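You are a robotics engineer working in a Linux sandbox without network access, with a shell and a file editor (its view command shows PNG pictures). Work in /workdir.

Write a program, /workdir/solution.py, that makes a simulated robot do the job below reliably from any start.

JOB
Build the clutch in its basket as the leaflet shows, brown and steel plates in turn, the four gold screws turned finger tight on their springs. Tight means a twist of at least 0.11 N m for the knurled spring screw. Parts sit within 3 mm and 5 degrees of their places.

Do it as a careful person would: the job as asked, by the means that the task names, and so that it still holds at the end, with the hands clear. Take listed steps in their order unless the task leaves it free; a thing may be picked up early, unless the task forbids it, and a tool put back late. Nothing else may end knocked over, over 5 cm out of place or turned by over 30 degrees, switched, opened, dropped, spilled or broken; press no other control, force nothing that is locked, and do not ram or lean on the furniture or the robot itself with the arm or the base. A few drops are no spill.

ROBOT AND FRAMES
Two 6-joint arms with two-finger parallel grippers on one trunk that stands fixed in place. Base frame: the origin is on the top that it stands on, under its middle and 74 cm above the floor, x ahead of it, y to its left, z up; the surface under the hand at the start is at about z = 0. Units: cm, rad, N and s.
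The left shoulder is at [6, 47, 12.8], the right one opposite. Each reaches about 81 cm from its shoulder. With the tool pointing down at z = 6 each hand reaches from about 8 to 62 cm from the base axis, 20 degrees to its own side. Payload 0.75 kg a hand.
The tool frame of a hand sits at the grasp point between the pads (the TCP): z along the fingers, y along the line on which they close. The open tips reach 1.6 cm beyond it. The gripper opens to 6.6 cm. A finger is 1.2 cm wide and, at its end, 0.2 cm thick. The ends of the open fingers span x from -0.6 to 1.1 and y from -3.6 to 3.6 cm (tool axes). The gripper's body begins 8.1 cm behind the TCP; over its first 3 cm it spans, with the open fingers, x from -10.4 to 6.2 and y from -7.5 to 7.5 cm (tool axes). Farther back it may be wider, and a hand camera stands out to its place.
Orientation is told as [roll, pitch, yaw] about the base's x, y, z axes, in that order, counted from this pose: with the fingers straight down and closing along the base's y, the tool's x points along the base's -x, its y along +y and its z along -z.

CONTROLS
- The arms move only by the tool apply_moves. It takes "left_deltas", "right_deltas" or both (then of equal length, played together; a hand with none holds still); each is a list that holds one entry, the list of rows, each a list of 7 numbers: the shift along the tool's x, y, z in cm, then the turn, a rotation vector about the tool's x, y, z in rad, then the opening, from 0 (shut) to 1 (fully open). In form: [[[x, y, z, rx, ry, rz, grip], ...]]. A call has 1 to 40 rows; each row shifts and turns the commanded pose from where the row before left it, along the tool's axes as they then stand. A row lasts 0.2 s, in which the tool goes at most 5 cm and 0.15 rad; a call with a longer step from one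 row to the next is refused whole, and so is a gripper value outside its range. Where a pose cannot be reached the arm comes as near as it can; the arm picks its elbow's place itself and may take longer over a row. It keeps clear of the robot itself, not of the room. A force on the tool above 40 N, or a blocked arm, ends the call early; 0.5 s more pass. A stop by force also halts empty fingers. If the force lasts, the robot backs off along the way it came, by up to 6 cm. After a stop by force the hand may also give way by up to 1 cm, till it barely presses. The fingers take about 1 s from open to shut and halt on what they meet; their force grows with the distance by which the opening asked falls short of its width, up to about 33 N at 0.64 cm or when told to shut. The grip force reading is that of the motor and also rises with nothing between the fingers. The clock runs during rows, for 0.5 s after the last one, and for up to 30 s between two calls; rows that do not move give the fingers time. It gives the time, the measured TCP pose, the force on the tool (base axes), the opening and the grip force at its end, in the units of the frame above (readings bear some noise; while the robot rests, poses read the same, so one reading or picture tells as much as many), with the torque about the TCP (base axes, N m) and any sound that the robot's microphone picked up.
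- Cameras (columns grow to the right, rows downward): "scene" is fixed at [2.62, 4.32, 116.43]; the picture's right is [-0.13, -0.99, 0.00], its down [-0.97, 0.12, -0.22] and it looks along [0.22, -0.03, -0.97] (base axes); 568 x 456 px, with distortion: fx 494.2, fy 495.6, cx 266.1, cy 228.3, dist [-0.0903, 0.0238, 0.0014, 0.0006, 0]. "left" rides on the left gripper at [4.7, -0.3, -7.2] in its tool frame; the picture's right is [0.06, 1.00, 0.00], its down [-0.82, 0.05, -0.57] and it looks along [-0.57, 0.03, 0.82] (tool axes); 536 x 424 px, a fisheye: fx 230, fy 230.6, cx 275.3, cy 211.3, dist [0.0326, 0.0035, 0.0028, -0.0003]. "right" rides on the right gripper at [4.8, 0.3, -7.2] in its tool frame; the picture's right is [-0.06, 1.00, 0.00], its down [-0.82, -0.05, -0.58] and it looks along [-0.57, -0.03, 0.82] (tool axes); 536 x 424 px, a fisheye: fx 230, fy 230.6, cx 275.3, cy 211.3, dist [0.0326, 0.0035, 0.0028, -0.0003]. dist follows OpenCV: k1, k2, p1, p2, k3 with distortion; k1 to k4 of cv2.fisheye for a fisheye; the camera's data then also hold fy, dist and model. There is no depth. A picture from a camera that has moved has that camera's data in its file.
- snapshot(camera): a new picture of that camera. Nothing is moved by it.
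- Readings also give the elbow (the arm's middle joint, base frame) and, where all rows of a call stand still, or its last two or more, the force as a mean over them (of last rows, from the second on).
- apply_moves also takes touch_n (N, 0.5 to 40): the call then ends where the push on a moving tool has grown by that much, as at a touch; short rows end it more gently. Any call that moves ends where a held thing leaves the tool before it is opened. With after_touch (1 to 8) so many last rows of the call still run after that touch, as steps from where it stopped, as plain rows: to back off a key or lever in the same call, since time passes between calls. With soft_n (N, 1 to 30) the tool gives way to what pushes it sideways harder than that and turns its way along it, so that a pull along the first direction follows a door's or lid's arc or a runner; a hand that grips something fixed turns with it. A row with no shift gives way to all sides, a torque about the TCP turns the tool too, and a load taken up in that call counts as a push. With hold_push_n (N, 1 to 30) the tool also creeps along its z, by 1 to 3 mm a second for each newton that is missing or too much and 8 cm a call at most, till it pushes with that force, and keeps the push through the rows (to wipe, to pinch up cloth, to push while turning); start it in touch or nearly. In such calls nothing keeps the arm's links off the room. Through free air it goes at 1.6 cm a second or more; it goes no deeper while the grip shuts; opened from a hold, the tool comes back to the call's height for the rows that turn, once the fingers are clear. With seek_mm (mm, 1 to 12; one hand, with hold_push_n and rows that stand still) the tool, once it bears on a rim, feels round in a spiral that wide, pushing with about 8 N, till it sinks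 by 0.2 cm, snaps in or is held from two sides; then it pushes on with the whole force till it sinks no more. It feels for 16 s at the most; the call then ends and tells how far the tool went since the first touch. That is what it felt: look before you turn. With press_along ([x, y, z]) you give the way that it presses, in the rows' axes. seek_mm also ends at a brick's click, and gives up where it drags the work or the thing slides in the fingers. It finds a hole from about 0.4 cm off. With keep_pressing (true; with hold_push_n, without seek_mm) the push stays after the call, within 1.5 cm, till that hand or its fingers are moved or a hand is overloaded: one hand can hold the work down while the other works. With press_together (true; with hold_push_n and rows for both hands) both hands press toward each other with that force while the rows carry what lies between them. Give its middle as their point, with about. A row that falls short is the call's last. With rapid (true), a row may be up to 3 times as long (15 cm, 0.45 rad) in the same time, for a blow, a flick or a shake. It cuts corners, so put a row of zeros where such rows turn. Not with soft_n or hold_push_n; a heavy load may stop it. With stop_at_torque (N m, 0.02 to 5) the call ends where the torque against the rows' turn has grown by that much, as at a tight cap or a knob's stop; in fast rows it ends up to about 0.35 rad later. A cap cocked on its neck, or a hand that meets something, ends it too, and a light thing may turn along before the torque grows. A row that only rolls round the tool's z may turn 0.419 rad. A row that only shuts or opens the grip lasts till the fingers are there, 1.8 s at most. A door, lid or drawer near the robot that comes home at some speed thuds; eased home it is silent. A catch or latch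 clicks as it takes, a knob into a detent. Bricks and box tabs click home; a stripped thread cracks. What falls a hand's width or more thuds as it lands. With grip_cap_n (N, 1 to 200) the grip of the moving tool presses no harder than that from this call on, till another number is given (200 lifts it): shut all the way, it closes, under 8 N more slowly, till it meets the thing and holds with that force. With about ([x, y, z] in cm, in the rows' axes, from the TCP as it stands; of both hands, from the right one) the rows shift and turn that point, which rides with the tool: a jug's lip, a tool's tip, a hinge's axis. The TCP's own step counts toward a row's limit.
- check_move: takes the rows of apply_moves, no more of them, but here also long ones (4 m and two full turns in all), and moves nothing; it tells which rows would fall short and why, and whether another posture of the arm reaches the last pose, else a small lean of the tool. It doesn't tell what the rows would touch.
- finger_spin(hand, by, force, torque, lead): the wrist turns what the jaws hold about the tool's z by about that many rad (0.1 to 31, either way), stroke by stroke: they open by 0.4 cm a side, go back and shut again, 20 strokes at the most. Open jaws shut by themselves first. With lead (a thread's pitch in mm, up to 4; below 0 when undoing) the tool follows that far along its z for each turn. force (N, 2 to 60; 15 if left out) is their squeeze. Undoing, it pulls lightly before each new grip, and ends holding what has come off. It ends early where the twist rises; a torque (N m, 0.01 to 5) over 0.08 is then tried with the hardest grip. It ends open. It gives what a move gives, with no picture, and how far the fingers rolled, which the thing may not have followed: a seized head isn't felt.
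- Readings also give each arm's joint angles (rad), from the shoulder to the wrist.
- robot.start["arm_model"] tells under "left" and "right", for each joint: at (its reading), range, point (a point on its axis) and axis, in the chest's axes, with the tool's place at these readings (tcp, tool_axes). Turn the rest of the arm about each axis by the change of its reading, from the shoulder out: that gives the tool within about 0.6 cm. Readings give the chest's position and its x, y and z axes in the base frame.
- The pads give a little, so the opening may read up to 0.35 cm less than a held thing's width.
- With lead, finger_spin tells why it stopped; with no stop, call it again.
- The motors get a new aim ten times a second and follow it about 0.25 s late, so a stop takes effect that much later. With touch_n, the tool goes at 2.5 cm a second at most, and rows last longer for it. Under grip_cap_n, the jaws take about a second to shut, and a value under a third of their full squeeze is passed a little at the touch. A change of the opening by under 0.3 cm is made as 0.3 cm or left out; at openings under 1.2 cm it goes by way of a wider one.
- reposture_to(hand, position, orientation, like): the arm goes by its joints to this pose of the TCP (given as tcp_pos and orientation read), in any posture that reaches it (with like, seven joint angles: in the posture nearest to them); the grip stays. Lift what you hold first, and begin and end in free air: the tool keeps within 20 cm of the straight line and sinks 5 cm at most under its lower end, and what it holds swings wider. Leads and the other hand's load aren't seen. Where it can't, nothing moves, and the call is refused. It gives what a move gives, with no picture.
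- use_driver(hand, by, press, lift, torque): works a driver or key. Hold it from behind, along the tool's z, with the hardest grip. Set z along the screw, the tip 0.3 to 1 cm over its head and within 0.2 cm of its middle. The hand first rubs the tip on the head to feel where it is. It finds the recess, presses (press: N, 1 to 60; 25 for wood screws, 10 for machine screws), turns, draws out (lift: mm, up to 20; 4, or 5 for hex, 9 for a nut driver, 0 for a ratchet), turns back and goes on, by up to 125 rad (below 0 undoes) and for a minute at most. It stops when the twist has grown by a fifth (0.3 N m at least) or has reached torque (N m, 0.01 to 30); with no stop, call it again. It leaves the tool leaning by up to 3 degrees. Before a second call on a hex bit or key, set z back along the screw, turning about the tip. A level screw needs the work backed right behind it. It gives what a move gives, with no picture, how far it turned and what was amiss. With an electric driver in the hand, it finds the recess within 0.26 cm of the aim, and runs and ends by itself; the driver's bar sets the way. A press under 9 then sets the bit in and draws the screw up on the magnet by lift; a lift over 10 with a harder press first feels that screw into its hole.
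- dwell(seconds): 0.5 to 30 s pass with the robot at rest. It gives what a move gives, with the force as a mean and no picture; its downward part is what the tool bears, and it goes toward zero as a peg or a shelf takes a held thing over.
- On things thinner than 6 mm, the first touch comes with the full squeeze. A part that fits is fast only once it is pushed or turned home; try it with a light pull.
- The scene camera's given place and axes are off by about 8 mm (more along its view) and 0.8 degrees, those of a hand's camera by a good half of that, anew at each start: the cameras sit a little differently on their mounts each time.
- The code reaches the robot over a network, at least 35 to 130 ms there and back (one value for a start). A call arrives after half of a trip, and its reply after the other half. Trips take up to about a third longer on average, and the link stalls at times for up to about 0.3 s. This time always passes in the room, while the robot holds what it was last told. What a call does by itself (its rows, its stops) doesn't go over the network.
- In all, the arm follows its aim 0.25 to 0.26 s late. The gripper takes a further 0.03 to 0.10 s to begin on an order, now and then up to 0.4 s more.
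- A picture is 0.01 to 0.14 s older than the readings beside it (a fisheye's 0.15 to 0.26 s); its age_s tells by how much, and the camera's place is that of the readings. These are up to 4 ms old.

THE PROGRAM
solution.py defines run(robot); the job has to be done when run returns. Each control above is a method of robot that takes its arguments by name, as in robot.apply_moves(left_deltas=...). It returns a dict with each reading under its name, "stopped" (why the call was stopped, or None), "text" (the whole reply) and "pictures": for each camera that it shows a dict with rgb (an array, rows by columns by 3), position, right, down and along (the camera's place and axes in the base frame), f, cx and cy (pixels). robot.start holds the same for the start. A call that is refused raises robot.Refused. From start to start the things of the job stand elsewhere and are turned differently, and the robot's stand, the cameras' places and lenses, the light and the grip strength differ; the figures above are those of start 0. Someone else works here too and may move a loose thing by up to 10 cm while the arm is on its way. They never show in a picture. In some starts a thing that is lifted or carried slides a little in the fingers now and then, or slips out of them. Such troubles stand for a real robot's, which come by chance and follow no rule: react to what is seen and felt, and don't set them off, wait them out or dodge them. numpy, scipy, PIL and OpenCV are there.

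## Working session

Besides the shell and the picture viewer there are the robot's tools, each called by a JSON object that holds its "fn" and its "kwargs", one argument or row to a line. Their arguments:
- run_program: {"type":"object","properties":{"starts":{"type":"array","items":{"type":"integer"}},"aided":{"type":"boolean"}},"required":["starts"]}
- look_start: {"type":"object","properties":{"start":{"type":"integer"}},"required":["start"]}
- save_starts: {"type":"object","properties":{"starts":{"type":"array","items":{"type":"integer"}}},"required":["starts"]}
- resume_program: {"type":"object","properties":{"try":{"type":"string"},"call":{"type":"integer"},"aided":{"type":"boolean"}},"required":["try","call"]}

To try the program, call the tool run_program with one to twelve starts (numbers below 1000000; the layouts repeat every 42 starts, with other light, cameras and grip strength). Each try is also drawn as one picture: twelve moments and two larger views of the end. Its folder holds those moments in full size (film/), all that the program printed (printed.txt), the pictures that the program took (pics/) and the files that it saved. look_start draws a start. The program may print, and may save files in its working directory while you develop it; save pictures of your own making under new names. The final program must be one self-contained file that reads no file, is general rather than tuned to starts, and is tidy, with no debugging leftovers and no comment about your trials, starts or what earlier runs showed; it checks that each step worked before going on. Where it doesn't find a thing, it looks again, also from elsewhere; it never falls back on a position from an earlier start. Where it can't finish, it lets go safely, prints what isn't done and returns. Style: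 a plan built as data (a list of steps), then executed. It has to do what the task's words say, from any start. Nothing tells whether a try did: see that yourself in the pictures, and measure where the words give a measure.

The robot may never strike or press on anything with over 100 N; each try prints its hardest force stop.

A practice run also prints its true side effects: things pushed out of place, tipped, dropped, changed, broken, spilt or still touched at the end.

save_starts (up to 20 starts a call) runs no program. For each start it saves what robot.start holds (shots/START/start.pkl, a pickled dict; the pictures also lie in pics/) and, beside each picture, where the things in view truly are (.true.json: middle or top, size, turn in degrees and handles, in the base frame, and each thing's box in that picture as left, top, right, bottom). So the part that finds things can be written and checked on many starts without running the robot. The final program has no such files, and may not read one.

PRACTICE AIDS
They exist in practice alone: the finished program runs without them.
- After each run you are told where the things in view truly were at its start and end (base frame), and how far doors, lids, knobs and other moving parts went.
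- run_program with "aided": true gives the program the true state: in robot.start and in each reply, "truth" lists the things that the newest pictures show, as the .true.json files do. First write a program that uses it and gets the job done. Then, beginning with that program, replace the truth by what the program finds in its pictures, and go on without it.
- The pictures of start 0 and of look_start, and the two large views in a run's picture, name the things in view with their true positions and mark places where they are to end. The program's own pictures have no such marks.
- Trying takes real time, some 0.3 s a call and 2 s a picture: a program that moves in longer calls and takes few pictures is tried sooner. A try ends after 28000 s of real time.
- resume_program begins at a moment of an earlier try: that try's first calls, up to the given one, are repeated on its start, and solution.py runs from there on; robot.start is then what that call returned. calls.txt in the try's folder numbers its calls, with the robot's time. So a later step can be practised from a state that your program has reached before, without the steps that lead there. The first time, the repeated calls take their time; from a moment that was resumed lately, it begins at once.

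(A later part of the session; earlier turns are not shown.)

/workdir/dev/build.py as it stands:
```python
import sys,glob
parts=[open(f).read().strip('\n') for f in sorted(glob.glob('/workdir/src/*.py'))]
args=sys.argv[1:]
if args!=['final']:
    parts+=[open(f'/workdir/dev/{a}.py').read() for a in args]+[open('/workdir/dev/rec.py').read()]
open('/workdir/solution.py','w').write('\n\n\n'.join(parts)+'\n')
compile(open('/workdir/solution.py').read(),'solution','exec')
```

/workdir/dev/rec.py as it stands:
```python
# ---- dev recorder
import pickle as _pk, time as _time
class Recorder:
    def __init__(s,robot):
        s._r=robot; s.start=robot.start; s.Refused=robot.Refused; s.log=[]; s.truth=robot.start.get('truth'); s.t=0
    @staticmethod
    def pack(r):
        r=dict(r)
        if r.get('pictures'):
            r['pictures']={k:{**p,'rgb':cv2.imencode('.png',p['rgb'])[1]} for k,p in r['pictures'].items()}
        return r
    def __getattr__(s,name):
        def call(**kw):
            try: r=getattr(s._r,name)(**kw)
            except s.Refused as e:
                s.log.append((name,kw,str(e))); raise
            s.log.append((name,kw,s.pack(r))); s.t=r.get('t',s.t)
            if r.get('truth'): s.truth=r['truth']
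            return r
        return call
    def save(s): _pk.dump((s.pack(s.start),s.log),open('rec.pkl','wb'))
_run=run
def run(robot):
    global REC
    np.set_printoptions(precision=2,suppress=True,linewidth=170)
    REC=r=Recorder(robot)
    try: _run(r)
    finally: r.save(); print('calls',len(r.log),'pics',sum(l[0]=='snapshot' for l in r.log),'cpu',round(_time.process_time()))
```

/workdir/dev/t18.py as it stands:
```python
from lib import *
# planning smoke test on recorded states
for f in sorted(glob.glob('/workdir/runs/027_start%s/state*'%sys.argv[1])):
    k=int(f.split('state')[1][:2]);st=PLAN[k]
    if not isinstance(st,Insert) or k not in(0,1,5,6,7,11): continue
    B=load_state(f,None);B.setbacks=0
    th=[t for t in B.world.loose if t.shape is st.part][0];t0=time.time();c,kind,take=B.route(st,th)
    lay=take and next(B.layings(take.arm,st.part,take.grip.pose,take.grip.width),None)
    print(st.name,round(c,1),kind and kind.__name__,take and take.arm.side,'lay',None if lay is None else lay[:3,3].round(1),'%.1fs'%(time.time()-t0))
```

```bash
cd /workdir; cat src/22_parts.py src/46_fallen.py; cat dev/xl.py; cat dev/xdrop.py
```

```text
# ---------------------------------------------------------------- the parts (z is up as they are built in)

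POSTS = 1.905 * np.array([[1, 1], [-1, 1], [-1, -1], [1, -1]])


@dataclass(eq=False)
class Grip:
    """A way to hold a part: the tool's pose in the part's frame."""
    pose: np.ndarray
    width: float
    cost: float
    upper: bool = True
    on_table: bool = False


def both_ways(*slants):
    return (0.0, *slants, *np.negative(slants))


class Part(Shape):
    """A loose part. Its first solid has its main colour; stances are the leans at which it stays put."""
    stances = (0.0,)
    squeeze, clear_support, coloured = 200, 0.6, 1.0

    def __init__(self):
        super().__init__()
        self.symmetries = [yawed(2 * np.pi * k / (self.folds or 24)) for k in range(self.folds or 24)]
        self.hull = Balls.at(np.vstack([arc(solid.radius, z, 8 + 2 * int(solid.radius)).points
                                        for solid in self.solids for z in (solid.low, solid.high)]))
        main = self.solids[0]
        self.face = arc(max(main.radius - 0.58, (main.radius + main.bore) / 2), main.high, 37).points
        self.grips = list(self.list_grips())

    def is_steady(self, pose):
        return min(abs(lean(pose) - stance) for stance in self.stances) < 0.15

    def lowest(self, pose):
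        """The height of its lowest point."""
        return pose[2, 3] + min(z * pose[2, 2] - solid.radius * np.sin(lean(pose)) for solid in self.solids for z in (solid.low, solid.high))


class Plate(Part):
    """Its circles are those on its face: the radius, and how much an edge and its colour count there."""
    grain, margin, border, unlike, guesses, edge_share, least_score = 0.3, 0.7, 1.5, 0.2, 4, 0.33, 0.5
    leads, reaches = arc(4.5, 0, 4).points, (8, 5, 3, 2, 1.5)
    axes = np.array([Z] + [rot(turn * Z) @ rot(tilt * X) @ Z for tilt, count in ((0.11, 6), (0.22, 12), (0.36, 14))
                           for turn in np.arange(count) * 2 * np.pi / count])

    def footprint(self, points):
        return self.solids[0].distance(points + self.core)


class Ring(Plate):
    """It is pinched across its band, at one of its holds: angle, inner and outer radius, cost."""
    INNER, OUTER = 4.33, 5.5
    circles = (3.7, 0, -0.5), (INNER, 0.5, 0), (4.92, -1, 1), (OUTER, 0.5, 0), (6.1, 0, -0.5)

    def list_grips(self):
        for angle, inner, outer, cost in self.holds:
            for side in (-np.pi / 2, np.pi / 2):
                def pinch(slant, tips):
                    return yawed(angle) @ frame(hand_axes(side, slant), ((inner + outer) / 2, 0, tips)) @ frame(at=-TIP)

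                for slant in (*both_ways(0.15, 0.3), 0.45, 0.6):
                    yield Grip(pinch(slant, -0.15), outer - inner, cost + 2 * abs(slant))
                for slant in both_ways(0.1):
                    yield Grip(pinch(slant, 0.5 * abs(slant)), outer - inner, cost + 4 + 20 * abs(slant), on_table=True)


class BrownPlate(Ring):
    name, folds, core, colours, coloured = "brown plate", 8, 0.15 * Z, (brown, grey), 0.65
    solids = Tube(Ring.OUTER, 0, 0.3, Ring.INNER), Lugs(6.3, 0.04, 0.26, 5.5, folds=8, half=0.59)
    holds = (0, Ring.INNER, 6.3, 0), (np.pi / 8, Ring.INNER, Ring.OUTER, 1)
    band = arc(5.52, 0.3, 5, 0.25).around(8, np.pi / 8) + arc(Ring.INNER, 0.3, 48).reversed()
    tabs = (line((6.3, -0.59, 0.26), (6.3, 0.59, 0.26), 4) + line((6.3, 0.59, 0.26), (5.5, 0.59, 0.26), 3, 0.25).mirrored()).around(8)

    def edges(self, eye):
        return [(self.band, None), (self.tabs, None)]


class SteelPlate(Ring):
    name, folds, core, colours = "steel plate", 6, 0.1 * Z, (grey, grey)
    solids = Tube(Ring.OUTER, 0, 0.2, Ring.INNER), Lugs(4.4, 0, 0.2, 3.95, folds=6, phase=np.pi / 6, half=0.5)
    holds = (*((angle, Ring.INNER, Ring.OUTER, abs(angle)) for angle in both_ways(np.pi / 12)), (np.pi / 6, 3.95, Ring.OUTER, 1))
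    band = arc(Ring.OUTER, 0.2, 56) + arc(Ring.INNER, 0.2, 6, 0.36).around(6).reversed()
    teeth = (line((3.95, 0.5, 0.2), (3.95, -0.5, 0.2), 4) + line((4.33, 0.5, 0.2), (3.95, 0.5, 0.2), 2, 0.35).mirrored()).around(6, np.pi / 6)

    def edges(self, eye):
        return [(self.band, None), (self.teeth, None)]


class PressurePlate(Plate):
    name, folds, core, colours = "pressure plate", 4, 0.6 * Z, (grey, grey)
    solids = disc, boss = Tube(5.5, 0, 0.8), Tube(1.29, 0.8, 2.6)
    circles = (4.0, -0.5, 0.5), (4.92, -0.5, 0.5), (5.5, 1, 0), (6.3, 0, -1)
    holes = arc(0.61, 0.8, 14, centre=POSTS[0]).around(4) + arc(0.67, 2.6, 14)

    def edges(self, eye):
        return [(self.disc.edges(eye, 48), None), (self.boss.edges(eye, 20), None), (self.holes, darker_inside)]

    def list_grips(self):
        for azimuth in np.arange(6) * np.pi / 12:
            for slant in (*both_ways(0.12, 0.3), 0.45, 0.6, 0.75):
                yield Grip(frame(hand_axes(azimuth, slant), 1.8 * Z) @ frame(at=-PAD), 2 * self.boss.radius, 1.5 * abs(slant - 0.1))


class SmallPart(Part):
    """It is round and has two holds, an upper and a lower one: the solid and the height of the pads."""
    grain, margin, border, unlike, guesses, edge_share, least_score = 0.17, 0.35, 1.5, 0.45, 36, 0.5, 0.3
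    folds, leads, reaches = 0, np.zeros((1, 3)), (2.5, 2, 1.5)
    axes = np.array([rot(turn * Z) @ rot(tilt * X) @ Z for tilt in np.linspace(0, np.pi, 11)
                     for turn in np.linspace(0, 2 * np.pi, max(1, round(18 * np.sin(tilt))), endpoint=False)])

    def footprint(self, points):
        return np.linalg.norm(points, axis=-1) - 0.85

    def list_grips(self):
        for (solid, height), way in zip(self.holds, (1, -1)):
            wider = [other for other in self.solids if other.radius > solid.radius]
            for slant in both_ways(0.12, 0.3, 0.45, 0.6, 0.75, 0.9, 1.1, 1.33, 1.57):
                for z in np.arange(height, solid.high + 0.2 if way > 0 else solid.low - 0.2, 0.05 * way):
                    pose = frame(hand_axes(0, slant + np.pi * (way < 0)), z * Z) @ frame(at=-PAD)
                    if all(other.distance(fingers(2 * solid.radius).moved(pose).centres).min() > 0.2 for other in wider):
                        yield Grip(pose, 2 * solid.radius, abs(slant - 0.1) + 3 * abs(z - height), way > 0)
                        break


class Lifter(SmallPart):
    name, core, colours, stances = "lifter", 1.9 * Z, (grey, grey, grey), (0.0, 1.88)
    solids = pin, flange, stem = Tube(0.58, 1.65, 3.22), Tube(1.11, 1.43, 1.65), Tube(0.37, 0, 1.43)
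    holds = (pin, 2.75), (stem, 0.7)

    def edges(self, eye):
        tip = arc(0.457, 3.42, 16)
        return [(self.stem.edges(eye, 12) + self.flange.thin_edges(eye, 32) + self.pin.edges(eye, 20) + tip, None)]


class Spring(SmallPart):
    name, core, colours, stances, squeeze = "spring", 1.2 * Z, (green,), (0.0, np.pi / 2), 15
    solids = coil, = Tube(0.85, 0.06, 2.34, 0.62),
    holds = (coil, 1.75), (coil, 0.45)
    axes = SmallPart.axes[SmallPart.axes[:, 2] > -0.01]

    def __init__(self):
        super().__init__()
        self.symmetries += [turn @ frame(DOWN, 2 * self.core) for turn in self.symmetries]

    def edges(self, eye):
        (top, top_bore), (bottom, bottom_bore) = wire_ring(eye, 0.727, 0.126, 2.22, 1), wire_ring(eye, 0.727, 0.126, 0.18, -1)
        return [(top + bottom + flanks(eye, 0.854, 0.15, 2.25, 8), green_ends), (top_bore + bottom_bore, None)]


class Screw(SmallPart):
    name, core, colours, stances = "screw", 0.6 * Z, (gold, gold, grey), (np.pi, 1.69, 0.0)
    solids = head, flange, shank = Tube(0.81, 0.15, 1.35), Tube(0.95, 0, 0.15), Tube(0.29, -1.1, 0)
    holds, leads = ((head, 0.75), (shank, -0.6)), np.array([[0, 0, shank.low]])
    clear_support = 0.7

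    def edges(self, eye):
        knurl = replace(self.head, radius=0.78)
        head = knurl.rim(eye, knurl.high, 28) + flanks(eye, knurl.radius, knurl.low, knurl.high, 7)
        flange = (arc(0.945, 0, 32), gold_ends) if eye[2] > 0 else (self.flange.thin_edges(eye, 32), None)
        return [(head + self.shank.edges(eye, 16), None), flange]


BROWN, STEEL, PRESSURE_PLATE, LIFTER, SPRING, SCREW = BrownPlate(), SteelPlate(), PressurePlate(), Lifter(), Spring(), Screw()
PARTS = PRESSURE_PLATE, BROWN, STEEL, SPRING, SCREW, LIFTER
# ---------------------------------------------------------------- finding a plate that has fallen onto other things

LEVELS = np.arange(0, 12, 0.1)


def relief(things, floor):
    """How high the things stand over points of the table."""
    heights = np.zeros(floor.shape[:-1], np.float32)
    for thing in things:
        near = np.linalg.norm((floor - thing.pose[:3, 3])[..., :2], axis=-1) < thing.shape.size
        columns = carry(inverse(thing.pose), floor[near][:, None] + LEVELS[:, None] * Z)
        heights[near] = np.maximum(heights[near], (thing.shape.inside(columns) * LEVELS).max(1))
    return heights


def resting_states(part, low, high, things):
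    """The ways in which a plate can lie on the things: its place (x, y, z) and its lean (about x and y)."""
    cell, reach = 0.35, 19
    floor = lattice(np.arange(low[0], high[0], cell), np.arange(low[1], high[1], cell), [0])[:, :, 0]
    middles = floor[reach:-reach, reach:-reach]
    windows = np.lib.stride_tricks.sliding_window_view(relief(things, floor), middles.shape[:2])
    underside = lattice(*2 * [np.arange(-6.3, 6.4, 0.45)], [0]).reshape(-1, 3)
    underside = underside[part.distance(underside) < 0.08]
    leans = lattice(*2 * [0.08 * np.arange(-17, 18)], [0])[:, :, 0]
    heights = np.empty(leans.shape[:2] + middles.shape[:2], np.float32)
    for index in np.ndindex(leans.shape[:2]):
        offsets = (underside @ rot(leans[index]).T).astype(np.float32)
        rows, columns = np.rint(offsets[:, :2] / cell).astype(int).T + reach
        heights[index] = (windows[rows, columns] - offsets[:, 2, None, None]).max(0)
    steady = (heights < ndimage.minimum_filter(heights, (3, 3, 1, 1)) + 0.05) & (np.linalg.norm(leans, axis=2) < 1.3)[..., None, None]
    a, b, i, j = np.nonzero(steady)
    return np.c_[middles[i, j, :2], heights[a, b, i, j], leans[a, b, :2]]


class Evidence:
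    """For each cell of a space, how much the pictures agree on an edge and on a plate's colour there."""

    def __init__(self, views, part, low, high, others):
        self.origin, layers = np.r_[low, 0], []
        for z in np.arange(0, LEVELS[-1], Chart.CELL):
            chart = Chart(views, low, high, z)
            taken = sum(other.distance(chart.points) < 0.4 for other in others if isinstance(other.shape, Plate) and abs(other.core[2] - z) < 3)
            layers.append(np.stack([chart.of(sharp), chart.of(part.colours[0])], -1) * np.equal(taken, 0)[..., None])
        self.cells = np.stack(layers, 2).astype(np.float32)
        self.marks = np.vstack([arc(radius, part.solids[0].high, 24).points for radius, *_ in part.circles])
        self.weights = np.repeat(np.array(part.circles)[:, 1:] * [1, 0.5], 24, 0) / 24

    def rate(self, states):
        scores = []
        for batch in np.array_split(states, 1 + len(states) // 4000):
            points = self.marks @ Rotation.from_rotvec(np.c_[batch[:, 3:], np.zeros(len(batch))]).as_matrix().transpose(0, 2, 1) + batch[:, None, :3]
            cells = np.clip(np.rint((points - self.origin) / Chart.CELL).astype(int), 0, np.subtract(self.cells.shape[:3], 1))
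            scores.append((self.cells[cells[..., 0], cells[..., 1], cells[..., 2]] * self.weights).sum((1, 2)))
        return np.concatenate(scores)

    def climb(self, states):
        """Shake the states, keeping what gets better; gives the best of them, the best first."""
        dice, scores = np.random.default_rng(0), self.rate(states)
        for count, spread in ((4000, 0.25), (1200, 0.15), (400, 0.08)):
            best = np.argsort(-scores)[:count]
            states, scores = states[best], scores[best]
            for _ in range(25):
                trials = states + spread * dice.normal(size=states.shape) * [1, 1, 1, 0.2, 0.2]
                rated = self.rate(trials)
                states, scores = np.where((rated > scores)[:, None], trials, states), np.maximum(rated, scores)
        return states[np.argsort(-scores)]


def find_fallen(views, part, low, high, others):
    """The likeliest pose of a plate that lies anyhow on the other things, and its score."""
    tried, results = [], []
    for state in Evidence(views, part, low, high, others).climb(resting_states(part, low, high, others)):
        if len(tried) < 8 and all(np.linalg.norm((state - earlier) * [1, 1, 1, 5, 5]) > 1 for earlier in tried):
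            tried.append(state)
            results.append(polished(views, part, frame(rot([*state[3:], 0]), state[:3]), others))
    return max((result for result in results if not is_taken(Thing(part, result[0]), others)), key=lambda result: result[1], default=(None, 0))
# ---- dev logging hooks
import os,traceback,copy
LOG=open('log.txt','w',buffering=1);META=[];CUR={}
def log(*a): print(f'[{len(REC.log)+CUR.get("off",0)} v{len(META)-1}]',*a,file=LOG)
def hook(cls,name,after=None,before=None):
    f=getattr(cls,name)
    def g(s,*a,**k):
        pre=before(s,*a,**k) if before else None
        r=f(s,*a,**k)
        if after: after(s,r,pre,*a,**k)
        return r
    setattr(cls,name,g)
def s6(d): return '('+' '.join(f'{x:.1f}' for x in d[:3]*10)+' mm|'+' '.join(f'{x:.1f}' for x in np.degrees(d[3:]))+')'
def TW():
    B=CUR['B'];c=B.world.clutch.pose;c=c@yawed(wrapped(heading(c),np.pi/2)-heading(c))
    if 'O' not in CUR:
        import json;s=int(os.getcwd().split('start')[-1].split('/')[0].split('_')[0])%42;T={}
        for cam in['scene','left','right']:
            for t in json.load(open(f'/workdir/shots/{s}/pics/000_{cam}.true.json'))['things']: T[t['name'],tuple(t['centre'])]=t
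        br=[t['centre'] for t in T.values() if 'brown' in t['name']];CUR['O']=shift(-min(t[0] for t in br)-4.5,19-min(t[1] for t in br),0)
    return c@CUR['O']
def vs_truth(part,pose):
    T=truths(part) if REC.truth else []
    if not T: return ''
    m=HEIGHT[part]/2*Z;W=TW();t=min(T,key=lambda t:np.linalg.norm(carry(W,t['centre'])-carry(pose,m)))
    return f"truth err {np.round((carry(pose,m)-carry(W,t['centre']))*10,1)} tilt {t['tilt']}/{np.degrees(lean(pose)):.0f} yaw {t['yaw']:.0f}"
def _view(s,v,pre,pic):
    B=CUR.get('B')
    META.append(dict(call=len(REC.log)-1,side=s.side,pose=v.pose,tool=v.tool,angles=v.angles,white=s.white,opening=s.opening,held=s.held,load=s.load and s.load.shape.name,truth=REC.truth,
        things=B and [(getattr(t.shape,'name',type(t.shape).__name__),t.pose.copy(),t in B.world.built) for t in B.world.things]));v.index=len(META)-1
hook(Arm,'view_from',_view)
FITS=[]
_fe=fit_edges
def fit_edges(*a,**k):
    f=_fe(*a,**k);FITS.append(f);del FITS[:-40];return f
_rf=refit
RF=[]
def refit(view,thing,*a):
    f=_rf(view,thing,*a);RF.append(f);META[view.index].setdefault('fits',[]).append((thing.shape.name,thing.pose,f.pose,f.support));return f
_lo=locate
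def locate(views,part,guess,others,finely=True):
    r=_lo(views,part,guess,others,finely)
    if finely: log('locate',part.name,np.round(carry(r[0],part.core),1),'score %.2f'%r[1],vs_truth(part,r[0]));META[-1]['located']=(part.name,r[0])
    return r
_ff=find_fallen
def find_fallen(views,part,low,high,others):
    r=_ff(views,part,low,high,others);META[-1]['fallen']=(part.name,[v.index for v in views],low,high,r)
    log('fallen',part.name,len(views),'views','score %.2f'%r[1],*([] if r[0] is None else [np.round(carry(inverse(CUR['B'].world.clutch.pose)@r[0],part.core),1),vs_truth(part,r[0])]))
    return r
def clr(*a,**k): RF.clear()
def sups(): return (' '.join(f'{f.support:.2f}' for f in RF) if len(RF)<9 else f'[{len(RF)}] max {max(f.support for f in RF):.2f}')+f' n{RF[0].count}'
hook(Lookout,'note_parts',lambda s,r,p,*a:log('loose',[(t.shape.name[:6],*np.round(t.core,1).tolist()) for t in s.world.loose if t.shape in a[3]],'fixtures',[type(t.shape).__name__ for t in s.world.fixtures[3:]]))
hook(Handler,'spot',lambda s,r,p,arm,t,*d:log('spot',s6(difference(p,t.pose)),sups(),vs_truth(t.shape,t.pose)),lambda s,arm,t,*d:(clr(),t.pose)[1])
hook(Handler,'grasp',lambda s,r,p,t,k:log('grasp',k.arm.side,'w',k.arm.opening,'of',round(k.grip.width,2),'miss',s6(difference(t.pose@k.pose,k.arm.tool))))
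hook(Handler,'check_hold',lambda s,r,p,arm,v:log('hold',s6(difference(inverse(p)@frame(at=PAD),inverse(arm.held)@frame(at=PAD))),'w',arm.opening,sups(),vs_truth(arm.load.shape,arm.tool@arm.held)),lambda s,arm,v:(clr(),arm.held)[1])
hook(Handler,'pick',None,lambda s,t,k:log('PICK',t.shape.name,k.arm.side,np.round(t.core,1),'slope %.2f'%slope(t.pose@k.pose),'upper',k.grip.upper,'table',k.grip.on_table,'open',round(k.opening,1)))
hook(Handler,'hand_over',None,lambda s,g,p,k:log('HAND OVER at',np.round(p[:3,3]),'axis',np.round(p[:3,2],1)))
hook(Handler,'put_down',None,lambda s,a,p:log('PUT DOWN at',np.round(p[:3,3],1),'lean %.2f'%lean(p)))
def _sc(s,r,p,v,*m):
    META[v.index]['clutch']=r;CUR['c']=r;a=[a for a in s.arms if a.load]
    log(' clutch',s6(difference(s.world.clutch.pose,r)),'%.2f n%d'%(FITS[-1].support,FITS[-1].count),*(['part at',s6(difference(r@CUR['step'].at(0),a[0].tool@a[0].held))] if a else []))
hook(Fitter,'sight_clutch',lambda s,r,p,v,*m,**k:_sc(s,r,p,v))
hook(Fitter,'insert',None,lambda s,a,st,turn:(CUR.update(turn=turn),log('INSERT',a.side,'slope %.2f'%slope(st.at(0)@turn@inverse(a.held)))))
hook(Fitter,'lower',lambda s,r,*a:log('lowered',r))
hook(Fitter,'settled',lambda s,r,p,v,st,least:log('settled',r is not None and s6(difference(st.at(st.seat[2]),r)),sups(),r is not None and vs_truth(st.part,s.world.clutch.pose@r)),clr)
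hook(Arm,'press',lambda s,r,p,*a,**k:log('press',s6(difference(p,s.tool)),REC.log[-2][2]['stopped'] and REC.log[-2][2]['stopped'][28:70]),lambda s,*a,**k:s.tool)
def _yaw(arm):
    S=[t for t in truths(SCREW) if t['centre'][2]>8] if REC.truth else []
    return min(S,key=lambda t:np.linalg.norm(carry(TW(),t['centre'])-carry(arm.tool,TIP)))['yaw'] if S else 0
hook(Tightener,'stroke',lambda s,r,p,arm,pose,*a,**k:log('stroke made %d res %d tw %.2f'%(np.degrees(r[0]),r[1],r[2]),'turned',int((p-_yaw(arm)+40)%360-40),'gf',max(l[2][arm.side+'_gripper_force'] for l in REC.log[-4:]),'off',np.round((carry(arm.tool,TIP)-carry(pose,TIP))*10,1),arm.reply.get('sound') or ''),lambda s,arm,*a,**k:_yaw(arm))
hook(Arm,'anchor',lambda s,r,p:p[0] or (s.anchored and np.abs(carry(s.tool,TIP)-p[1]).max()<.15) or log('anchor',s.side,s.anchored,'moved',np.round((carry(s.tool,TIP)-p[1])*10,1)),lambda s:(s.anchored,carry(s.tool,TIP)))
def _mv(s,r,p,pose,within=.3,tries=3,*a,**k):
    if tries>1: MOVES.append((within,tries,len(REC.log)-p,r))
MOVES=[]
hook(Arm,'move',_mv,lambda *a,**k:len(REC.log))
hook(Planner,'route',lambda s,r,p,*a:log('route',round(r[0],1),r[1] and r[1].__name__))
def _co(s,step):
    CUR['step']=step;n=len(REC.log)+CUR.get('off',0);log('=====',step.name,'t',REC.t,'cpu',round(_time.process_time()))
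    save_state(f'state{PLAN.index(step):02d}_{n}.pkl',s)
hook(Builder,'carry_out',None,_co)
_T=Trouble.__init__
def _ti(s,m): _T(s,m);log('TROUBLE',m,'in',[f.name for f in traceback.extract_stack()[-6:-1]],sups() if RF else '')
Trouble.__init__=_ti
_bi=Builder.__init__
def _b(s,*a): _bi(s,*a);CUR['B']=s
Builder.__init__=_b
_run0=run
def run(robot):
    try:
        if RESUME:
            f,last=RESUME;f=__import__('glob').glob(f'/workdir/runs/{f}*')[0];B=CUR['B']=load_state(f,robot);k=int(f.split('state')[1][:2]);CUR['off']=int(f.split('_')[-1][:-4])
            for a in B.arms: a.note(robot.start)
            try:
                for step in PLAN[k:last]: B.carry_out(step)
            except Trouble as t: print('STOP',t)
            B.clear_hands()
        else: _run0(robot)
    finally:
        pickle.dump(META,open('meta.pkl','wb'));log('END t',REC.t,'moves',len(MOVES),'calls/move %.2f'%np.mean([m[2] for m in MOVES]),'missed',sum(not m[3] for m in MOVES));print('t',REC.t,'MB',__import__('resource').getrusage(0).ru_maxrss//1024)
RESUME=None
# ---- dev: forced drops on the way to the clutch
DROPS={0:3,1:4,6:3};ONLY=[0,1,6];FAR=11
_ins=Fitter.insert
_dice=np.random.default_rng(int(os.getcwd().split('start')[-1].split('/')[0].split('_')[0])+int(os.getcwd().split('/')[-1][:3] if os.getcwd().split('/')[-1][:3].isdigit() else 0))
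def _drop(s,arm,step,turn):
    k=ALL.index(step)
    if DROPS.get(k,0)<=0:
        if k==6 and ONLY: s.put_aside(arm);raise SystemError
        return _ins(s,arm,step,turn)
    DROPS[k]-=1;s.use(arm);s.setbacks=0
    goal=s.world.clutch.pose@step.at(step.over)@turn
    for _ in range(50):
        d=FAR*_dice.random()**1.3;a=arm.bearing(goal[:3,3])+np.pi+_dice.normal()*1.0
        pose=shift(d*np.cos(a),d*np.sin(a),0)@goal@yawed(_dice.normal()*.06*d)
        if arm.strain(pose@inverse(arm.held))<6: break
    s.travel(arm,pose@inverse(arm.held));log('DROP',step.part.name,'off %.1f'%d)
    arm.set_opening(arm.opening+1.2);arm.send([np.zeros(6)]*3);arm.move(shift(0,0,1)@arm.tool,1e-3,1) if arm.solve(shift(0,0,1)@arm.tool) is not None else 0;arm.set_opening(0)
    raise Stopped('forced drop')
Fitter.insert=_drop
ALL=list(PLAN)
def run(robot):
    B=Builder(robot,[s.part for s in PLAN if isinstance(s,Insert)])
    try:
        B.look_over()
        for k in ONLY or range(len(PLAN)): B.carry_out(PLAN[k])
    except Trouble as t: print('STOP',t)
    except SystemError: pass
    finally:
        pickle.dump(META,open('meta.pkl','wb'));B.clear_hands()
```

```bash
cd /workdir; python dev/build.py xbase xexp xl && cd dev && PYTHONPATH=. timeout 500 python t18.py 10 | tail -15; df -h /workdir | tail -1; du -sh /workdir/runs
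```

```text
/dev/vda        252G  6.6G   75G   9% /
4.9G	/workdir/runsTraceback (most recent call last):
  File "/workdir/dev/t18.py", line 1, in <module>
    from lib import *
  File "/workdir/dev/lib.py", line 3, in <module>
    from view import mont,ld
  File "/workdir/dev/view.py", line 1, in <module>
    import pickle,sys,cv2,numpy as np
ModuleNotFoundError: No module named 'cv2'
```

```bash
cd /workdir/dev; echo $PYTHONPATH; timeout 500 python t18.py 10 | tail -15
```

```text
first brown plate 0.9 direct left lay [  9. -12.   0.] 0.6s
first steel plate 2.4 direct right lay [  9. -12.   0.] 5.3s
lifter 0.8 direct left lay [12.  6.  0.] 1.0s
pressure plate 0.3 direct left lay [9. 9. 0.] 0.2s
spring 1 0.6 direct right lay [ 9.   6.  -0.1] 0.6s
screw 1 8.6 hand_to_hand right lay [12.  -0.   1.4] 1.7s
```

{"fn": "run_program", "kwargs": {
  "starts": [24,25,26,27,28,31],
  "aided": true
}}

```text
start 24: the program ran to its end; ended at 2300 s after 1304 calls; force stops 0; side effects: none; picture: runs/034_start24/film.png
truly, at the start (base frame, cm): brown friction plate middle [23.5, 14.0, 1.5], turned -90.0 degrees; steel clutch plate middle [23.5, -24.0, 1.4], turned -90.0 degrees; brown friction plate middle [23.5, 30.0, 1.5], turned -90.0 degrees; steel clutch plate middle [23.3, -38.7, 1.4], turned -91.0 degrees; brown friction plate middle [39.5, 14.0, 1.5], turned -90.0 degrees; clutch lifter middle [40.4, -15.0, 1.7], turned 54.0 degrees; pressure plate middle [47.3, 38.4, 1.3], turned 44.0 degrees; green clutch spring middle [42.4, 0.8, 1.2], turned 10.0 degrees; green clutch spring middle [31.7, -31.9, 1.2], turned 139.0 degrees; green clutch spring middle [17.0, -14.6, 1.2], turned -2.0 degrees; green clutch spring middle [40.4,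 -46.4, 1.2], turned 116.0 degrees; knurled spring screw middle [17.1, -4.0, 1.0], turned 89.0 degrees; knurled spring screw middle [20.3, -24.7, 1.9], turned 45.0 degrees; knurled spring screw middle [33.6, -47.1, 1.2], turned 41.0 degrees; knurled spring screw middle [45.2, -41.1, 1.2], turned 85.0 degrees; leaflet middle [60.2, -12.4, 13.3], turned -89.0 degrees
truly, at the end (base frame, cm): brown friction plate middle [28.0, -4.9, 4.8], turned -90.0 degrees; brown friction plate middle [28.0, -5.0, 5.8], turned 180.0 degrees; brown friction plate middle [28.0, -5.0, 5.3], turned -90.0 degrees; clutch lifter middle [28.0, -5.0, 6.3], turned 55.0 degrees; pressure plate middle [28.0, -5.0, 7.2], turned 0.0 degrees; green clutch spring middle [26.1, -3.0, 8.0], turned -5.0 degrees; green clutch spring middle [26.0, -6.9, 8.0], turned -177.0 degrees; green clutch spring middle [29.9, -3.1, 8.0], turned -19.0 degrees; green clutch spring middle [29.9, -6.9, 8.0], turned -139.0 degrees; knurled spring screw middle [29.9, -3.1, 9.4], turned 89.0 degrees; knurled spring screw middle [26.1, -3.1, 9.4], turned 70.0 degrees; knurled spring screw middle [29.9, -6.9, 9.4], turned -110.0 degrees; knurled spring screw middle [26.1, -6.9, 9.4], turned 171.0 degrees
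second steel plate: the right arm was stopped: stopped in row 9 (right hand): the held thing left the tool; the commanded pose is now the measured one
t 2299.9 MB 550
calls 1304 pics 229 cpu 131

start 25: the program ran to its end; ended at 2160 s after 1215 calls; force stops 0; side effects: none; picture: runs/034_start25/film.png
truly, at the start (base frame, cm): brown friction plate middle [23.5, 24.0, 1.5], turned -90.0 degrees; steel clutch plate middle [20.1, -12.5, 1.3], turned -89.0 degrees; brown friction plate middle [23.5, 40.0, 1.5], turned -90.0 degrees; steel clutch plate middle [23.5, -30.0, 1.4], turned -90.0 degrees; brown friction plate middle [39.5, 24.0, 1.5], turned -90.0 degrees; clutch lifter middle [35.6, -23.6, 1.7], turned 17.0 degrees; pressure plate middle [43.8, 52.4, 1.3], turned 144.0 degrees; green clutch spring middle [39.1, -7.1, 1.2], turned 116.0 degrees; green clutch spring middle [34.1, -27.9, 1.2], turned 168.0 degrees; green clutch spring middle [46.3, 6.1, 1.2], turned 17.0 degrees; green clutch spring middle [46.8, -0.3, 1.2], turned 175.0 degrees; knurled spring screw middle [49.7, -20.2, 1.2], turned -140.0 degrees; knurled spring screw middle [30.6, -5.7, 0.9], turned -3.0 degrees; knurled spring screw middle [17.7, -20.2, 0.9], turned 101.0 degrees; knurled spring screw middle [16.0, -21.5, 1.2], turned 18.0 degrees; leaflet middle [62.6, 11.2, 13.3], turned -91.0 degrees
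truly, at the end (base frame, cm): brown friction plate middle [28.0, 5.0, 5.8], turned -180.0 degrees; brown friction plate middle [28.0, 5.0, 5.3], turned -180.0 degrees; clutch lifter middle [28.0, 5.0, 6.3], turned 33.0 degrees; pressure plate middle [28.0, 5.0, 7.2], turned 0.0 degrees; green clutch spring middle [29.8, 6.9, 8.0], turned 133.0 degrees; green clutch spring middle [29.8, 3.1, 8.0], turned -115.0 degrees; green clutch spring middle [26.1, 3.1, 8.0], turned -160.0 degrees; knurled spring screw middle [29.9, 3.1, 9.4], turned 113.0 degrees; knurled spring screw middle [29.9, 6.9, 9.4], turned -44.0 degrees; knurled spring screw middle [26.1, 6.9, 9.4], turned 180.0 degrees; knurled spring screw middle [26.1, 3.1, 9.4], turned 45.0 degrees
t 2160.1 MB 549
calls 1215 pics 212 cpu 117

start 26: the program ran to its end; ended at 2540 s after 1512 calls; force stops 0; side effects: none; picture: runs/034_start26/film.png
truly, at the start (base frame, cm): brown friction plate middle [23.5, 24.0, 1.5], turned -90.0 degrees; steel clutch plate middle [23.6, -14.5, 1.4], turned -88.0 degrees; brown friction plate middle [23.5, 40.0, 1.5], turned -90.0 degrees; steel clutch plate middle [23.5, -30.0, 1.4], turned -90.0 degrees; brown friction plate middle [39.5, 24.0, 1.5], turned -90.0 degrees; clutch lifter middle [44.5, -3.9, 1.7], turned -174.0 degrees; pressure plate middle [55.5, 38.3, 1.3], turned -138.0 degrees; green clutch spring middle [33.8, -22.1, 1.2], turned 131.0 degrees; green clutch spring middle [5.3, -31.5, 1.2], turned 133.0 degrees; green clutch spring middle [47.8, 6.3, 1.2], turned 117.0 degrees; green clutch spring middle [37.4, -14.0, 1.2], turned 51.0 degrees; knurled spring screw middle [34.5, -9.0, 1.2], turned 32.0 degrees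; knurled spring screw middle [23.9, -6.5, 1.2], turned -147.0 degrees; knurled spring screw middle [19.9, -29.3, 2.0], turned -64.0 degrees; knurled spring screw middle [25.5, -21.6, 1.2], turned 100.0 degrees; leaflet middle [61.4, 4.7, 13.3], turned -92.0 degrees
truly, at the end (base frame, cm): brown friction plate middle [28.0, 5.0, 5.8], turned -90.0 degrees; brown friction plate middle [28.0, 5.0, 5.3], turned 179.0 degrees; clutch lifter middle [28.0, 5.0, 6.3], turned 170.0 degrees; pressure plate middle [28.0, 5.1, 7.2], turned 180.0 degrees; green clutch spring middle [29.8, 3.1, 8.0], turned -9.0 degrees; green clutch spring middle [26.1, 3.1, 8.0], turned 18.0 degrees; green clutch spring middle [29.9, 6.9, 8.0], turned 6.0 degrees; knurled spring screw middle [26.1, 6.9, 9.4], turned -35.0 degrees; knurled spring screw middle [29.9, 6.9, 9.4], turned 102.0 degrees; knurled spring screw middle [29.9, 3.1, 9.4], turned 161.0 degrees; knurled spring screw middle [26.1, 3.1, 9.4], turned -65.0 degrees
second steel plate: the fingers missed the screw
third brown plate: the left arm was stopped: stopped in row 9 (left hand): the held thing left the tool; the commanded pose is now the measured one
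third brown plate: the left arm was stopped: stopped in row 12 (left hand): the held thing left the tool; the commanded pose is now the measured one
spring 1: the spring is not where it was
spring 3: the spring is not where it was
t 2539.8 MB 551
calls 1512 pics 265 cpu 147

start 27: the program ran to its end; ended at 2296 s after 1353 calls; force stops 0; side effects: none; picture: runs/034_start27/film.png
truly, at the start (base frame, cm): brown friction plate middle [18.5, 19.0, 1.5], turned -90.0 degrees; steel clutch plate middle [13.0, -15.6, 1.0], turned -97.0 degrees; brown friction plate middle [18.5, 35.0, 1.5], turned -90.0 degrees; steel clutch plate middle [18.3, -34.3, 1.4], turned -88.0 degrees; brown friction plate middle [34.5, 19.0, 1.5], turned -90.0 degrees; clutch lifter middle [38.1, 6.0, 1.7], turned -52.0 degrees; pressure plate middle [34.7, 39.9, 1.3], turned 165.0 degrees; green clutch spring middle [39.8, -1.2, 1.2], turned 145.0 degrees; green clutch spring middle [33.3, -6.8, 1.2], turned -118.0 degrees; green clutch spring middle [29.5, -19.0, 1.2], turned 179.0 degrees; green clutch spring middle [28.0, -32.7, 1.2], turned 178.0 degrees; knurled spring screw middle [42.3, 3.6, 1.2], turned -100.0 degrees; knurled spring screw middle [22.5, -39.1, 1.2], turned -56.0 degrees; knurled spring screw middle [43.8, -31.1, 1.2], turned -80.0 degrees; knurled spring screw middle [9.1, -24.7, 1.2], turned 110.0 degrees; leaflet middle [55.9, -2.2, 13.3], turned -92.0 degrees
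truly, at the end (base frame, cm): brown friction plate middle [23.0, 0.0, 4.8], turned -180.0 degrees; brown friction plate middle [23.0, 0.0, 5.8], turned 180.0 degrees; brown friction plate middle [23.0, 0.0, 5.3], turned -90.0 degrees; clutch lifter middle [23.0, 0.0, 6.3], turned -80.0 degrees; pressure plate middle [22.9, 0.0, 7.2], turned 90.0 degrees; green clutch spring middle [21.1, 2.0, 8.0], turned -145.0 degrees; green clutch spring middle [24.9, 1.9, 8.0], turned -80.0 degrees; green clutch spring middle [21.0, -1.9, 8.0], turned -155.0 degrees; green clutch spring middle [24.9, -1.9, 8.0], turned -95.0 degrees; knurled spring screw middle [24.9, 1.9, 9.4], turned 179.0 degrees; knurled spring screw middle [21.1, -1.9, 9.4], turned -41.0 degrees; knurled spring screw middle [24.9, -1.9, 9.4], turned -1.0 degrees; knurled spring screw middle [21.1, 1.9, 9.4], turned 21.0 degrees
first steel plate: the steel plate is not where it was
first steel plate: the steel plate is not where it was
second brown plate: the left arm was stopped: stopped in row 6 (left hand): the held thing left the tool; the commanded pose is now the measured one
t 2296.2 MB 549
calls 1353 pics 232 cpu 140

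start 28: the program ran to its end; ended at 1985 s after 1151 calls; force stops 0; side effects: none; picture: runs/034_start28/film.png
truly, at the start (base frame, cm): brown friction plate middle [28.5, 24.0, 1.5], turned -90.0 degrees; steel clutch plate middle [30.5, -14.4, 1.4], turned -90.0 degrees; brown friction plate middle [28.5, 40.0, 1.5], turned -90.0 degrees; steel clutch plate middle [28.4, -29.0, 1.4], turned -89.0 degrees; brown friction plate middle [44.5, 24.0, 1.5], turned -90.0 degrees; clutch lifter middle [8.8, -8.3, 1.7], turned 29.0 degrees; pressure plate middle [48.4, 44.2, 1.3], turned -143.0 degrees; green clutch spring middle [43.1, -22.0, 1.2], turned 6.0 degrees; green clutch spring middle [35.3, -39.1, 1.2], turned 143.0 degrees; green clutch spring middle [38.7, -30.7, 1.2], turned -109.0 degrees; green clutch spring middle [43.1, -4.0, 1.2], turned 19.0 degrees; knurled spring screw middle [48.8, 5.0, 1.2], turned 140.0 degrees; knurled spring screw middle [20.8, -33.9, 1.0], turned -7.0 degrees; knurled spring screw middle [36.3, -18.2, 1.2], turned 74.0 degrees; knurled spring screw middle [48.4, -39.9, 1.2], turned -75.0 degrees; leaflet middle [63.9, 1.0, 13.3], turned -89.0 degrees
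truly, at the end (base frame, cm): brown friction plate middle [33.0, 5.1, 4.8], turned -180.0 degrees; brown friction plate middle [32.9, 5.0, 5.8], turned 180.0 degrees; brown friction plate middle [33.0, 5.0, 5.3], turned -180.0 degrees; clutch lifter middle [33.0, 5.0, 6.3], turned -33.0 degrees; pressure plate middle [33.0, 5.0, 7.2], turned 90.0 degrees; green clutch spring middle [31.1, 6.9, 8.0], turned 93.0 degrees; green clutch spring middle [34.8, 3.1, 8.0], turned -85.0 degrees; green clutch spring middle [31.0, 3.1, 8.0], turned -83.0 degrees; green clutch spring middle [34.8, 6.9, 8.0], turned -27.0 degrees; knurled spring screw middle [34.9, 6.9, 9.4], turned -143.0 degrees; knurled spring screw middle [31.1, 3.1, 9.4], turned 86.0 degrees; knurled spring screw middle [31.1, 6.9, 9.4], turned 178.0 degrees; knurled spring screw middle [34.9, 3.1, 9.4], turned -117.0 degrees
t 1985.2 MB 550
calls 1151 pics 194 cpu 93

start 31: the program ran to its end; ended at 2175 s after 1249 calls; force stops 0; side effects: none; picture: runs/034_start31/film.png
truly, at the start (base frame, cm): brown friction plate middle [28.5, 14.0, 1.5], turned -90.0 degrees; steel clutch plate middle [22.8, -23.9, 1.0], turned -86.0 degrees; brown friction plate middle [28.5, 30.0, 1.5], turned -90.0 degrees; steel clutch plate middle [25.4, -42.4, 1.4], turned -88.0 degrees; brown friction plate middle [44.5, 14.0, 1.5], turned -90.0 degrees; clutch lifter middle [17.7, -1.8, 1.7], turned 5.0 degrees; pressure plate middle [49.4, 34.6, 1.3], turned 83.0 degrees; green clutch spring middle [42.8, -33.4, 1.2], turned -169.0 degrees; green clutch spring middle [43.8, -16.5, 1.2], turned 60.0 degrees; green clutch spring middle [41.8, -29.6, 1.2], turned -65.0 degrees; green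 clutch spring middle [45.6, -1.2, 1.2], turned -25.0 degrees; knurled spring screw middle [49.9, -2.5, 1.2], turned -143.0 degrees; knurled spring screw middle [23.8, -51.4, 1.2], turned -70.0 degrees; knurled spring screw middle [46.1, -12.9, 1.2], turned -71.0 degrees; knurled spring screw middle [29.5, -47.8, 0.9], turned 115.0 degrees; leaflet middle [66.1, -8.7, 13.3], turned -90.0 degrees
truly, at the end (base frame, cm): brown friction plate middle [33.0, -5.0, 4.8], turned -90.0 degrees; brown friction plate middle [33.0, -5.0, 5.8], turned -90.0 degrees; brown friction plate middle [33.0, -5.0, 5.3], turned -91.0 degrees; clutch lifter middle [33.0, -5.0, 6.3], turned -32.0 degrees; pressure plate middle [33.0, -4.9, 7.2], turned 0.0 degrees; green clutch spring middle [34.9, -7.0, 8.0], turned -80.0 degrees; green clutch spring middle [31.1, -3.1, 8.0], turned 120.0 degrees; green clutch spring middle [31.0, -6.8, 8.0], turned -38.0 degrees; green clutch spring middle [34.9, -3.1, 8.0], turned -13.0 degrees; knurled spring screw middle [31.1, -3.1, 9.4], turned 125.0 degrees; knurled spring screw middle [34.9, -6.9, 9.4], turned -99.0 degrees; knurled spring screw middle [34.9, -3.1, 9.4], turned 95.0 degrees; knurled spring screw middle [31.1, -6.9, 9.4], turned -32.0 degrees
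screw 2: the screw is not where it was
screw 2: the screw is not where it was
screw 2: the fingers missed the screw
t 2175.1 MB 547
calls 1249 pics 217 cpu 100
```

```bash
cd /workdir/runs; grep -n -B8 -A12 "TROUBLE the fingers missed" 034_start26/log.txt | cut -c1-220; echo ------; grep -n -B22 -A12 "TROUBLE the fingers missed" 034_start31/log.txt | cut -c1-220
```

```text
58-[223 v65]  clutch (0.1 -0.4 -0.3 mm|0.1 -0.1 -0.0) 0.91 n355
59-[223 v65] settled (0.2 -0.6 -0.5 mm|0.2 0.0 -0.3) 0.84 0.84 0.60 0.45 0.42 n129 truth err [ 0.2 -0.6  0. ] tilt 0/0 yaw 180
60-[223 v65] ===== second steel plate t 362.1 cpu 38
61-[225 v65] anchor right True moved [-1.9 -0.7 -1. ]
62-[230 v67] locate steel plate [ 24.7 -29.5   1.3] score 0.83 truth err [ 0.4  0.8 -1.4] tilt 0/0 yaw -90
63-[236 v69] locate screw [ 21.6 -28.6   2. ] score 0.87 truth err [ 1.5  0.4 -0. ] tilt 83/86 yaw -64
64-[236 v69] PICK screw right [ 21.6 -28.6   2. ] slope 0.18 upper True table False open 3.2
65-[240 v70] spot (-0.0 1.8 -0.7 mm|-3.0 -4.0 0.3) 0.76 0.64 n120 truth err [ 0.   1.3 -0.9] tilt 83/84 yaw -64
66:[248 v70] TROUBLE the fingers missed the screw in ['fetch', 'g', 'pick', 'g', 'grasp'] 0.76 0.64 n120
67-[251 v70] anchor left True moved [-1.7  0.7 -0.7]
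68-[258 v72] locate steel plate [ 24.4 -29.3   1.3] score 0.83 truth err [ 0.8  1.2 -1.2] tilt 0/0 yaw -90
69-[264 v74] locate screw [ 21.1 -28.3   2.5] score 0.78 truth err [-0.5  0.3  4.5] tilt 80/72 yaw -138
70-[276 v78] locate screw [ 21.3 -28.2   2. ] score 0.92 truth err [1.  0.6 0.6] tilt 80/80 yaw -138
71-[276 v78] PICK screw right [ 21.3 -28.2   2. ] slope 0.06 upper True table False open 3.2
72-[280 v79] spot (-1.0 -0.8 -0.1 mm|2.1 -0.3 -0.3) 0.93 0.94 n117 truth err [0.9 0.2 1.9] tilt 80/79 yaw -138
73-[287 v79] grasp right w 1.46 of 1.62 miss (0.2 0.3 0.2 mm|0.6 1.5 0.2)
74-[289 v80] hold (-0.4 -0.0 -0.4 mm|0.1 -3.1 -0.5) w 1.46 [9] max 0.80 n108 truth err [0.3 0.1 1.1] tilt 80/82 yaw -129
75-[289 v80] PUT DOWN at [11.7 -0.5  1. ] lean 1.69
76-[291 v81] hold (1.6 0.2 -1.1 mm|-0.0 9.6 0.0) w 1.46 [9] max 0.75 n110 truth err [ 1.1  1.4 -0.9] tilt 96/87 yaw 38
77-[306 v83] locate steel plate [ 24.3 -29.3   1.3] score 0.85 truth err [ 0.2  0.1 -1.1] tilt 0/0 yaw -90
78-[306 v83] route 3.4 direct
------
280-[727 v165] stroke made 90 res 0 tw 0.12 turned 12 gf 33.1 off [-0.5 -0.2 -1.1] 
281-[732 v165] stroke made 90 res 0 tw 0.11 turned 1 gf 33.3 off [-0.6  0.   1.7] 
282-[738 v165] stroke made 90 res 0 tw 0.07 turned 0 gf 33.1 off [0.3 1.2 0.2] 
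283-[742 v165] stroke made 91 res 0 tw 0.01 turned 1 gf 33.1 off [ 0.2 -0.2  1.4] 
284-[747 v165] stroke made 91 res 0 tw 0.06 turned 0 gf 33.1 off [ 0.7  1.  -1.1] 
285-[754 v165] stroke made 90 res 0 tw 0.11 turned 1 gf 33.0 off [-0.3  0.1 -1.8] 
286-[758 v165] stroke made 90 res 0 tw 0.11 turned 0 gf 33.6 off [-0.4 -0.1 -1.6] 
287-[762 v165] stroke made 90 res 0 tw 0.03 turned 0 gf 33.1 off [-0.8 -0.6 -1.8] 
288-[767 v165] stroke made 90 res 0 tw 0.15 turned 0 gf 32.9 off [-0.9 -1.3 -0.9] 
289-[774 v165] stroke made 90 res 0 tw 0.04 turned 1 gf 33.5 off [-0.9 -0.2 -0.9] 
290-[775 v165] ===== screw 2 t 1271.0 cpu 74
291-[781 v167] locate screw [49.8 -2.3  0.7] score 0.97 truth err [0.2 0.8 0.1] tilt 180/180 yaw -143
292-[781 v167] route 9.0 hand_to_hand
293-[781 v167] PICK screw right [49.8 -2.3  0.7] slope 0.30 upper False table False open 2.2
294-[785 v168] TROUBLE the screw is not where it was in ['fetch', 'g', 'pick', 'g', 'spot'] 0.18 0.24 n82
295-[795 v170] locate screw [51.9 -2.5  3.1] score 0.00 truth err [ -0.3 -58.6  24. ] tilt 180/180 yaw -140
296-[795 v170] TROUBLE the screw is not where it was in ['g', 'carry_out', 'advance', 'fetch', 'examine'] 0.18 0.24 n82
297-[819 v176] loose [('screw', 23.9, -51.3, 1.2), ('screw', 29.8, -47.1, 1.5), ('screw', 51.9, 3.3, 0.9)] fixtures ['Leaflet', 'Rest', 'Rest', 'Rest', 'Rest', 'Rest', 'Rack']
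298-[827 v178] locate screw [52.   3.3  0.8] score 0.97 truth err [ 1.  -0.2  0.6] tilt 180/180 yaw -140
299-[827 v178] route 9.7 hand_to_hand
300-[827 v178] PICK screw left [52.   3.3  0.8] slope 0.30 upper False table False open 2.2
301-[831 v179] spot (0.2 -0.1 -0.3 mm|-0.1 0.2 -0.0) 0.82 0.83 n83 truth err [ 0.8 -0.3  0.8] tilt 180/180 yaw -140
302:[840 v179] TROUBLE the fingers missed the screw in ['fetch', 'g', 'pick', 'g', 'grasp'] 0.82 0.83 n83
303-[841 v179] anchor right True moved [-1.8 -0.5 -1.1]
304-[850 v181] locate screw [52.   3.3  0.8] score 0.97 truth err [ 0.6 -0.2  0.7] tilt 180/180 yaw -146
305-[850 v181] route 9.6 hand_to_hand
306-[850 v181] PICK screw left [52.   3.3  0.8] slope 0.31 upper False table False open 2.2
307-[854 v182] spot (0.2 -0.2 -0.1 mm|0.1 0.7 0.0) 0.82 0.82 n83 truth err [ 0.4 -0.5  0.8] tilt 180/180 yaw -146
308-[862 v182] grasp left w 0.36 of 0.58 miss (1.8 0.6 0.8 mm|-0.1 0.5 -0.3)
309-[864 v183] hold (0.8 0.2 0.3 mm|0.4 -3.3 -0.3) w 0.36 [162] max 0.72 n82 truth err [ 0.2 -0.7  0.4] tilt 180/176 yaw -144
310-[864 v183] HAND OVER at [40. 10. 24.] axis [ 0.  -0.9  0.5]
311-[866 v184] hold (-0.2 -0.2 -1.0 mm|-1.3 2.5 0.6) w 0.36 [162] max 0.72 n79 truth err [ 1.1 -1.4  0.2] tilt 65/64 yaw 3
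312-[871 v185] spot (1.0 1.1 -1.0 mm|0.3 -2.2 0.0) [26] max 0.89 n73 truth err [ 0.9 -0.8  1.1] tilt 65/66 yaw 2
313-[873 v186] spot (0.0 0.3 0.3 mm|-0.8 -0.3 -0.0) 0.87 0.87 n62 truth err [ 0.8 -1.   0.5] tilt 65/66 yaw 2
314-[880 v186] grasp right w 1.42 of 1.62 miss (0.3 0.3 -0.0 mm|-0.1 0.0 0.1)
```

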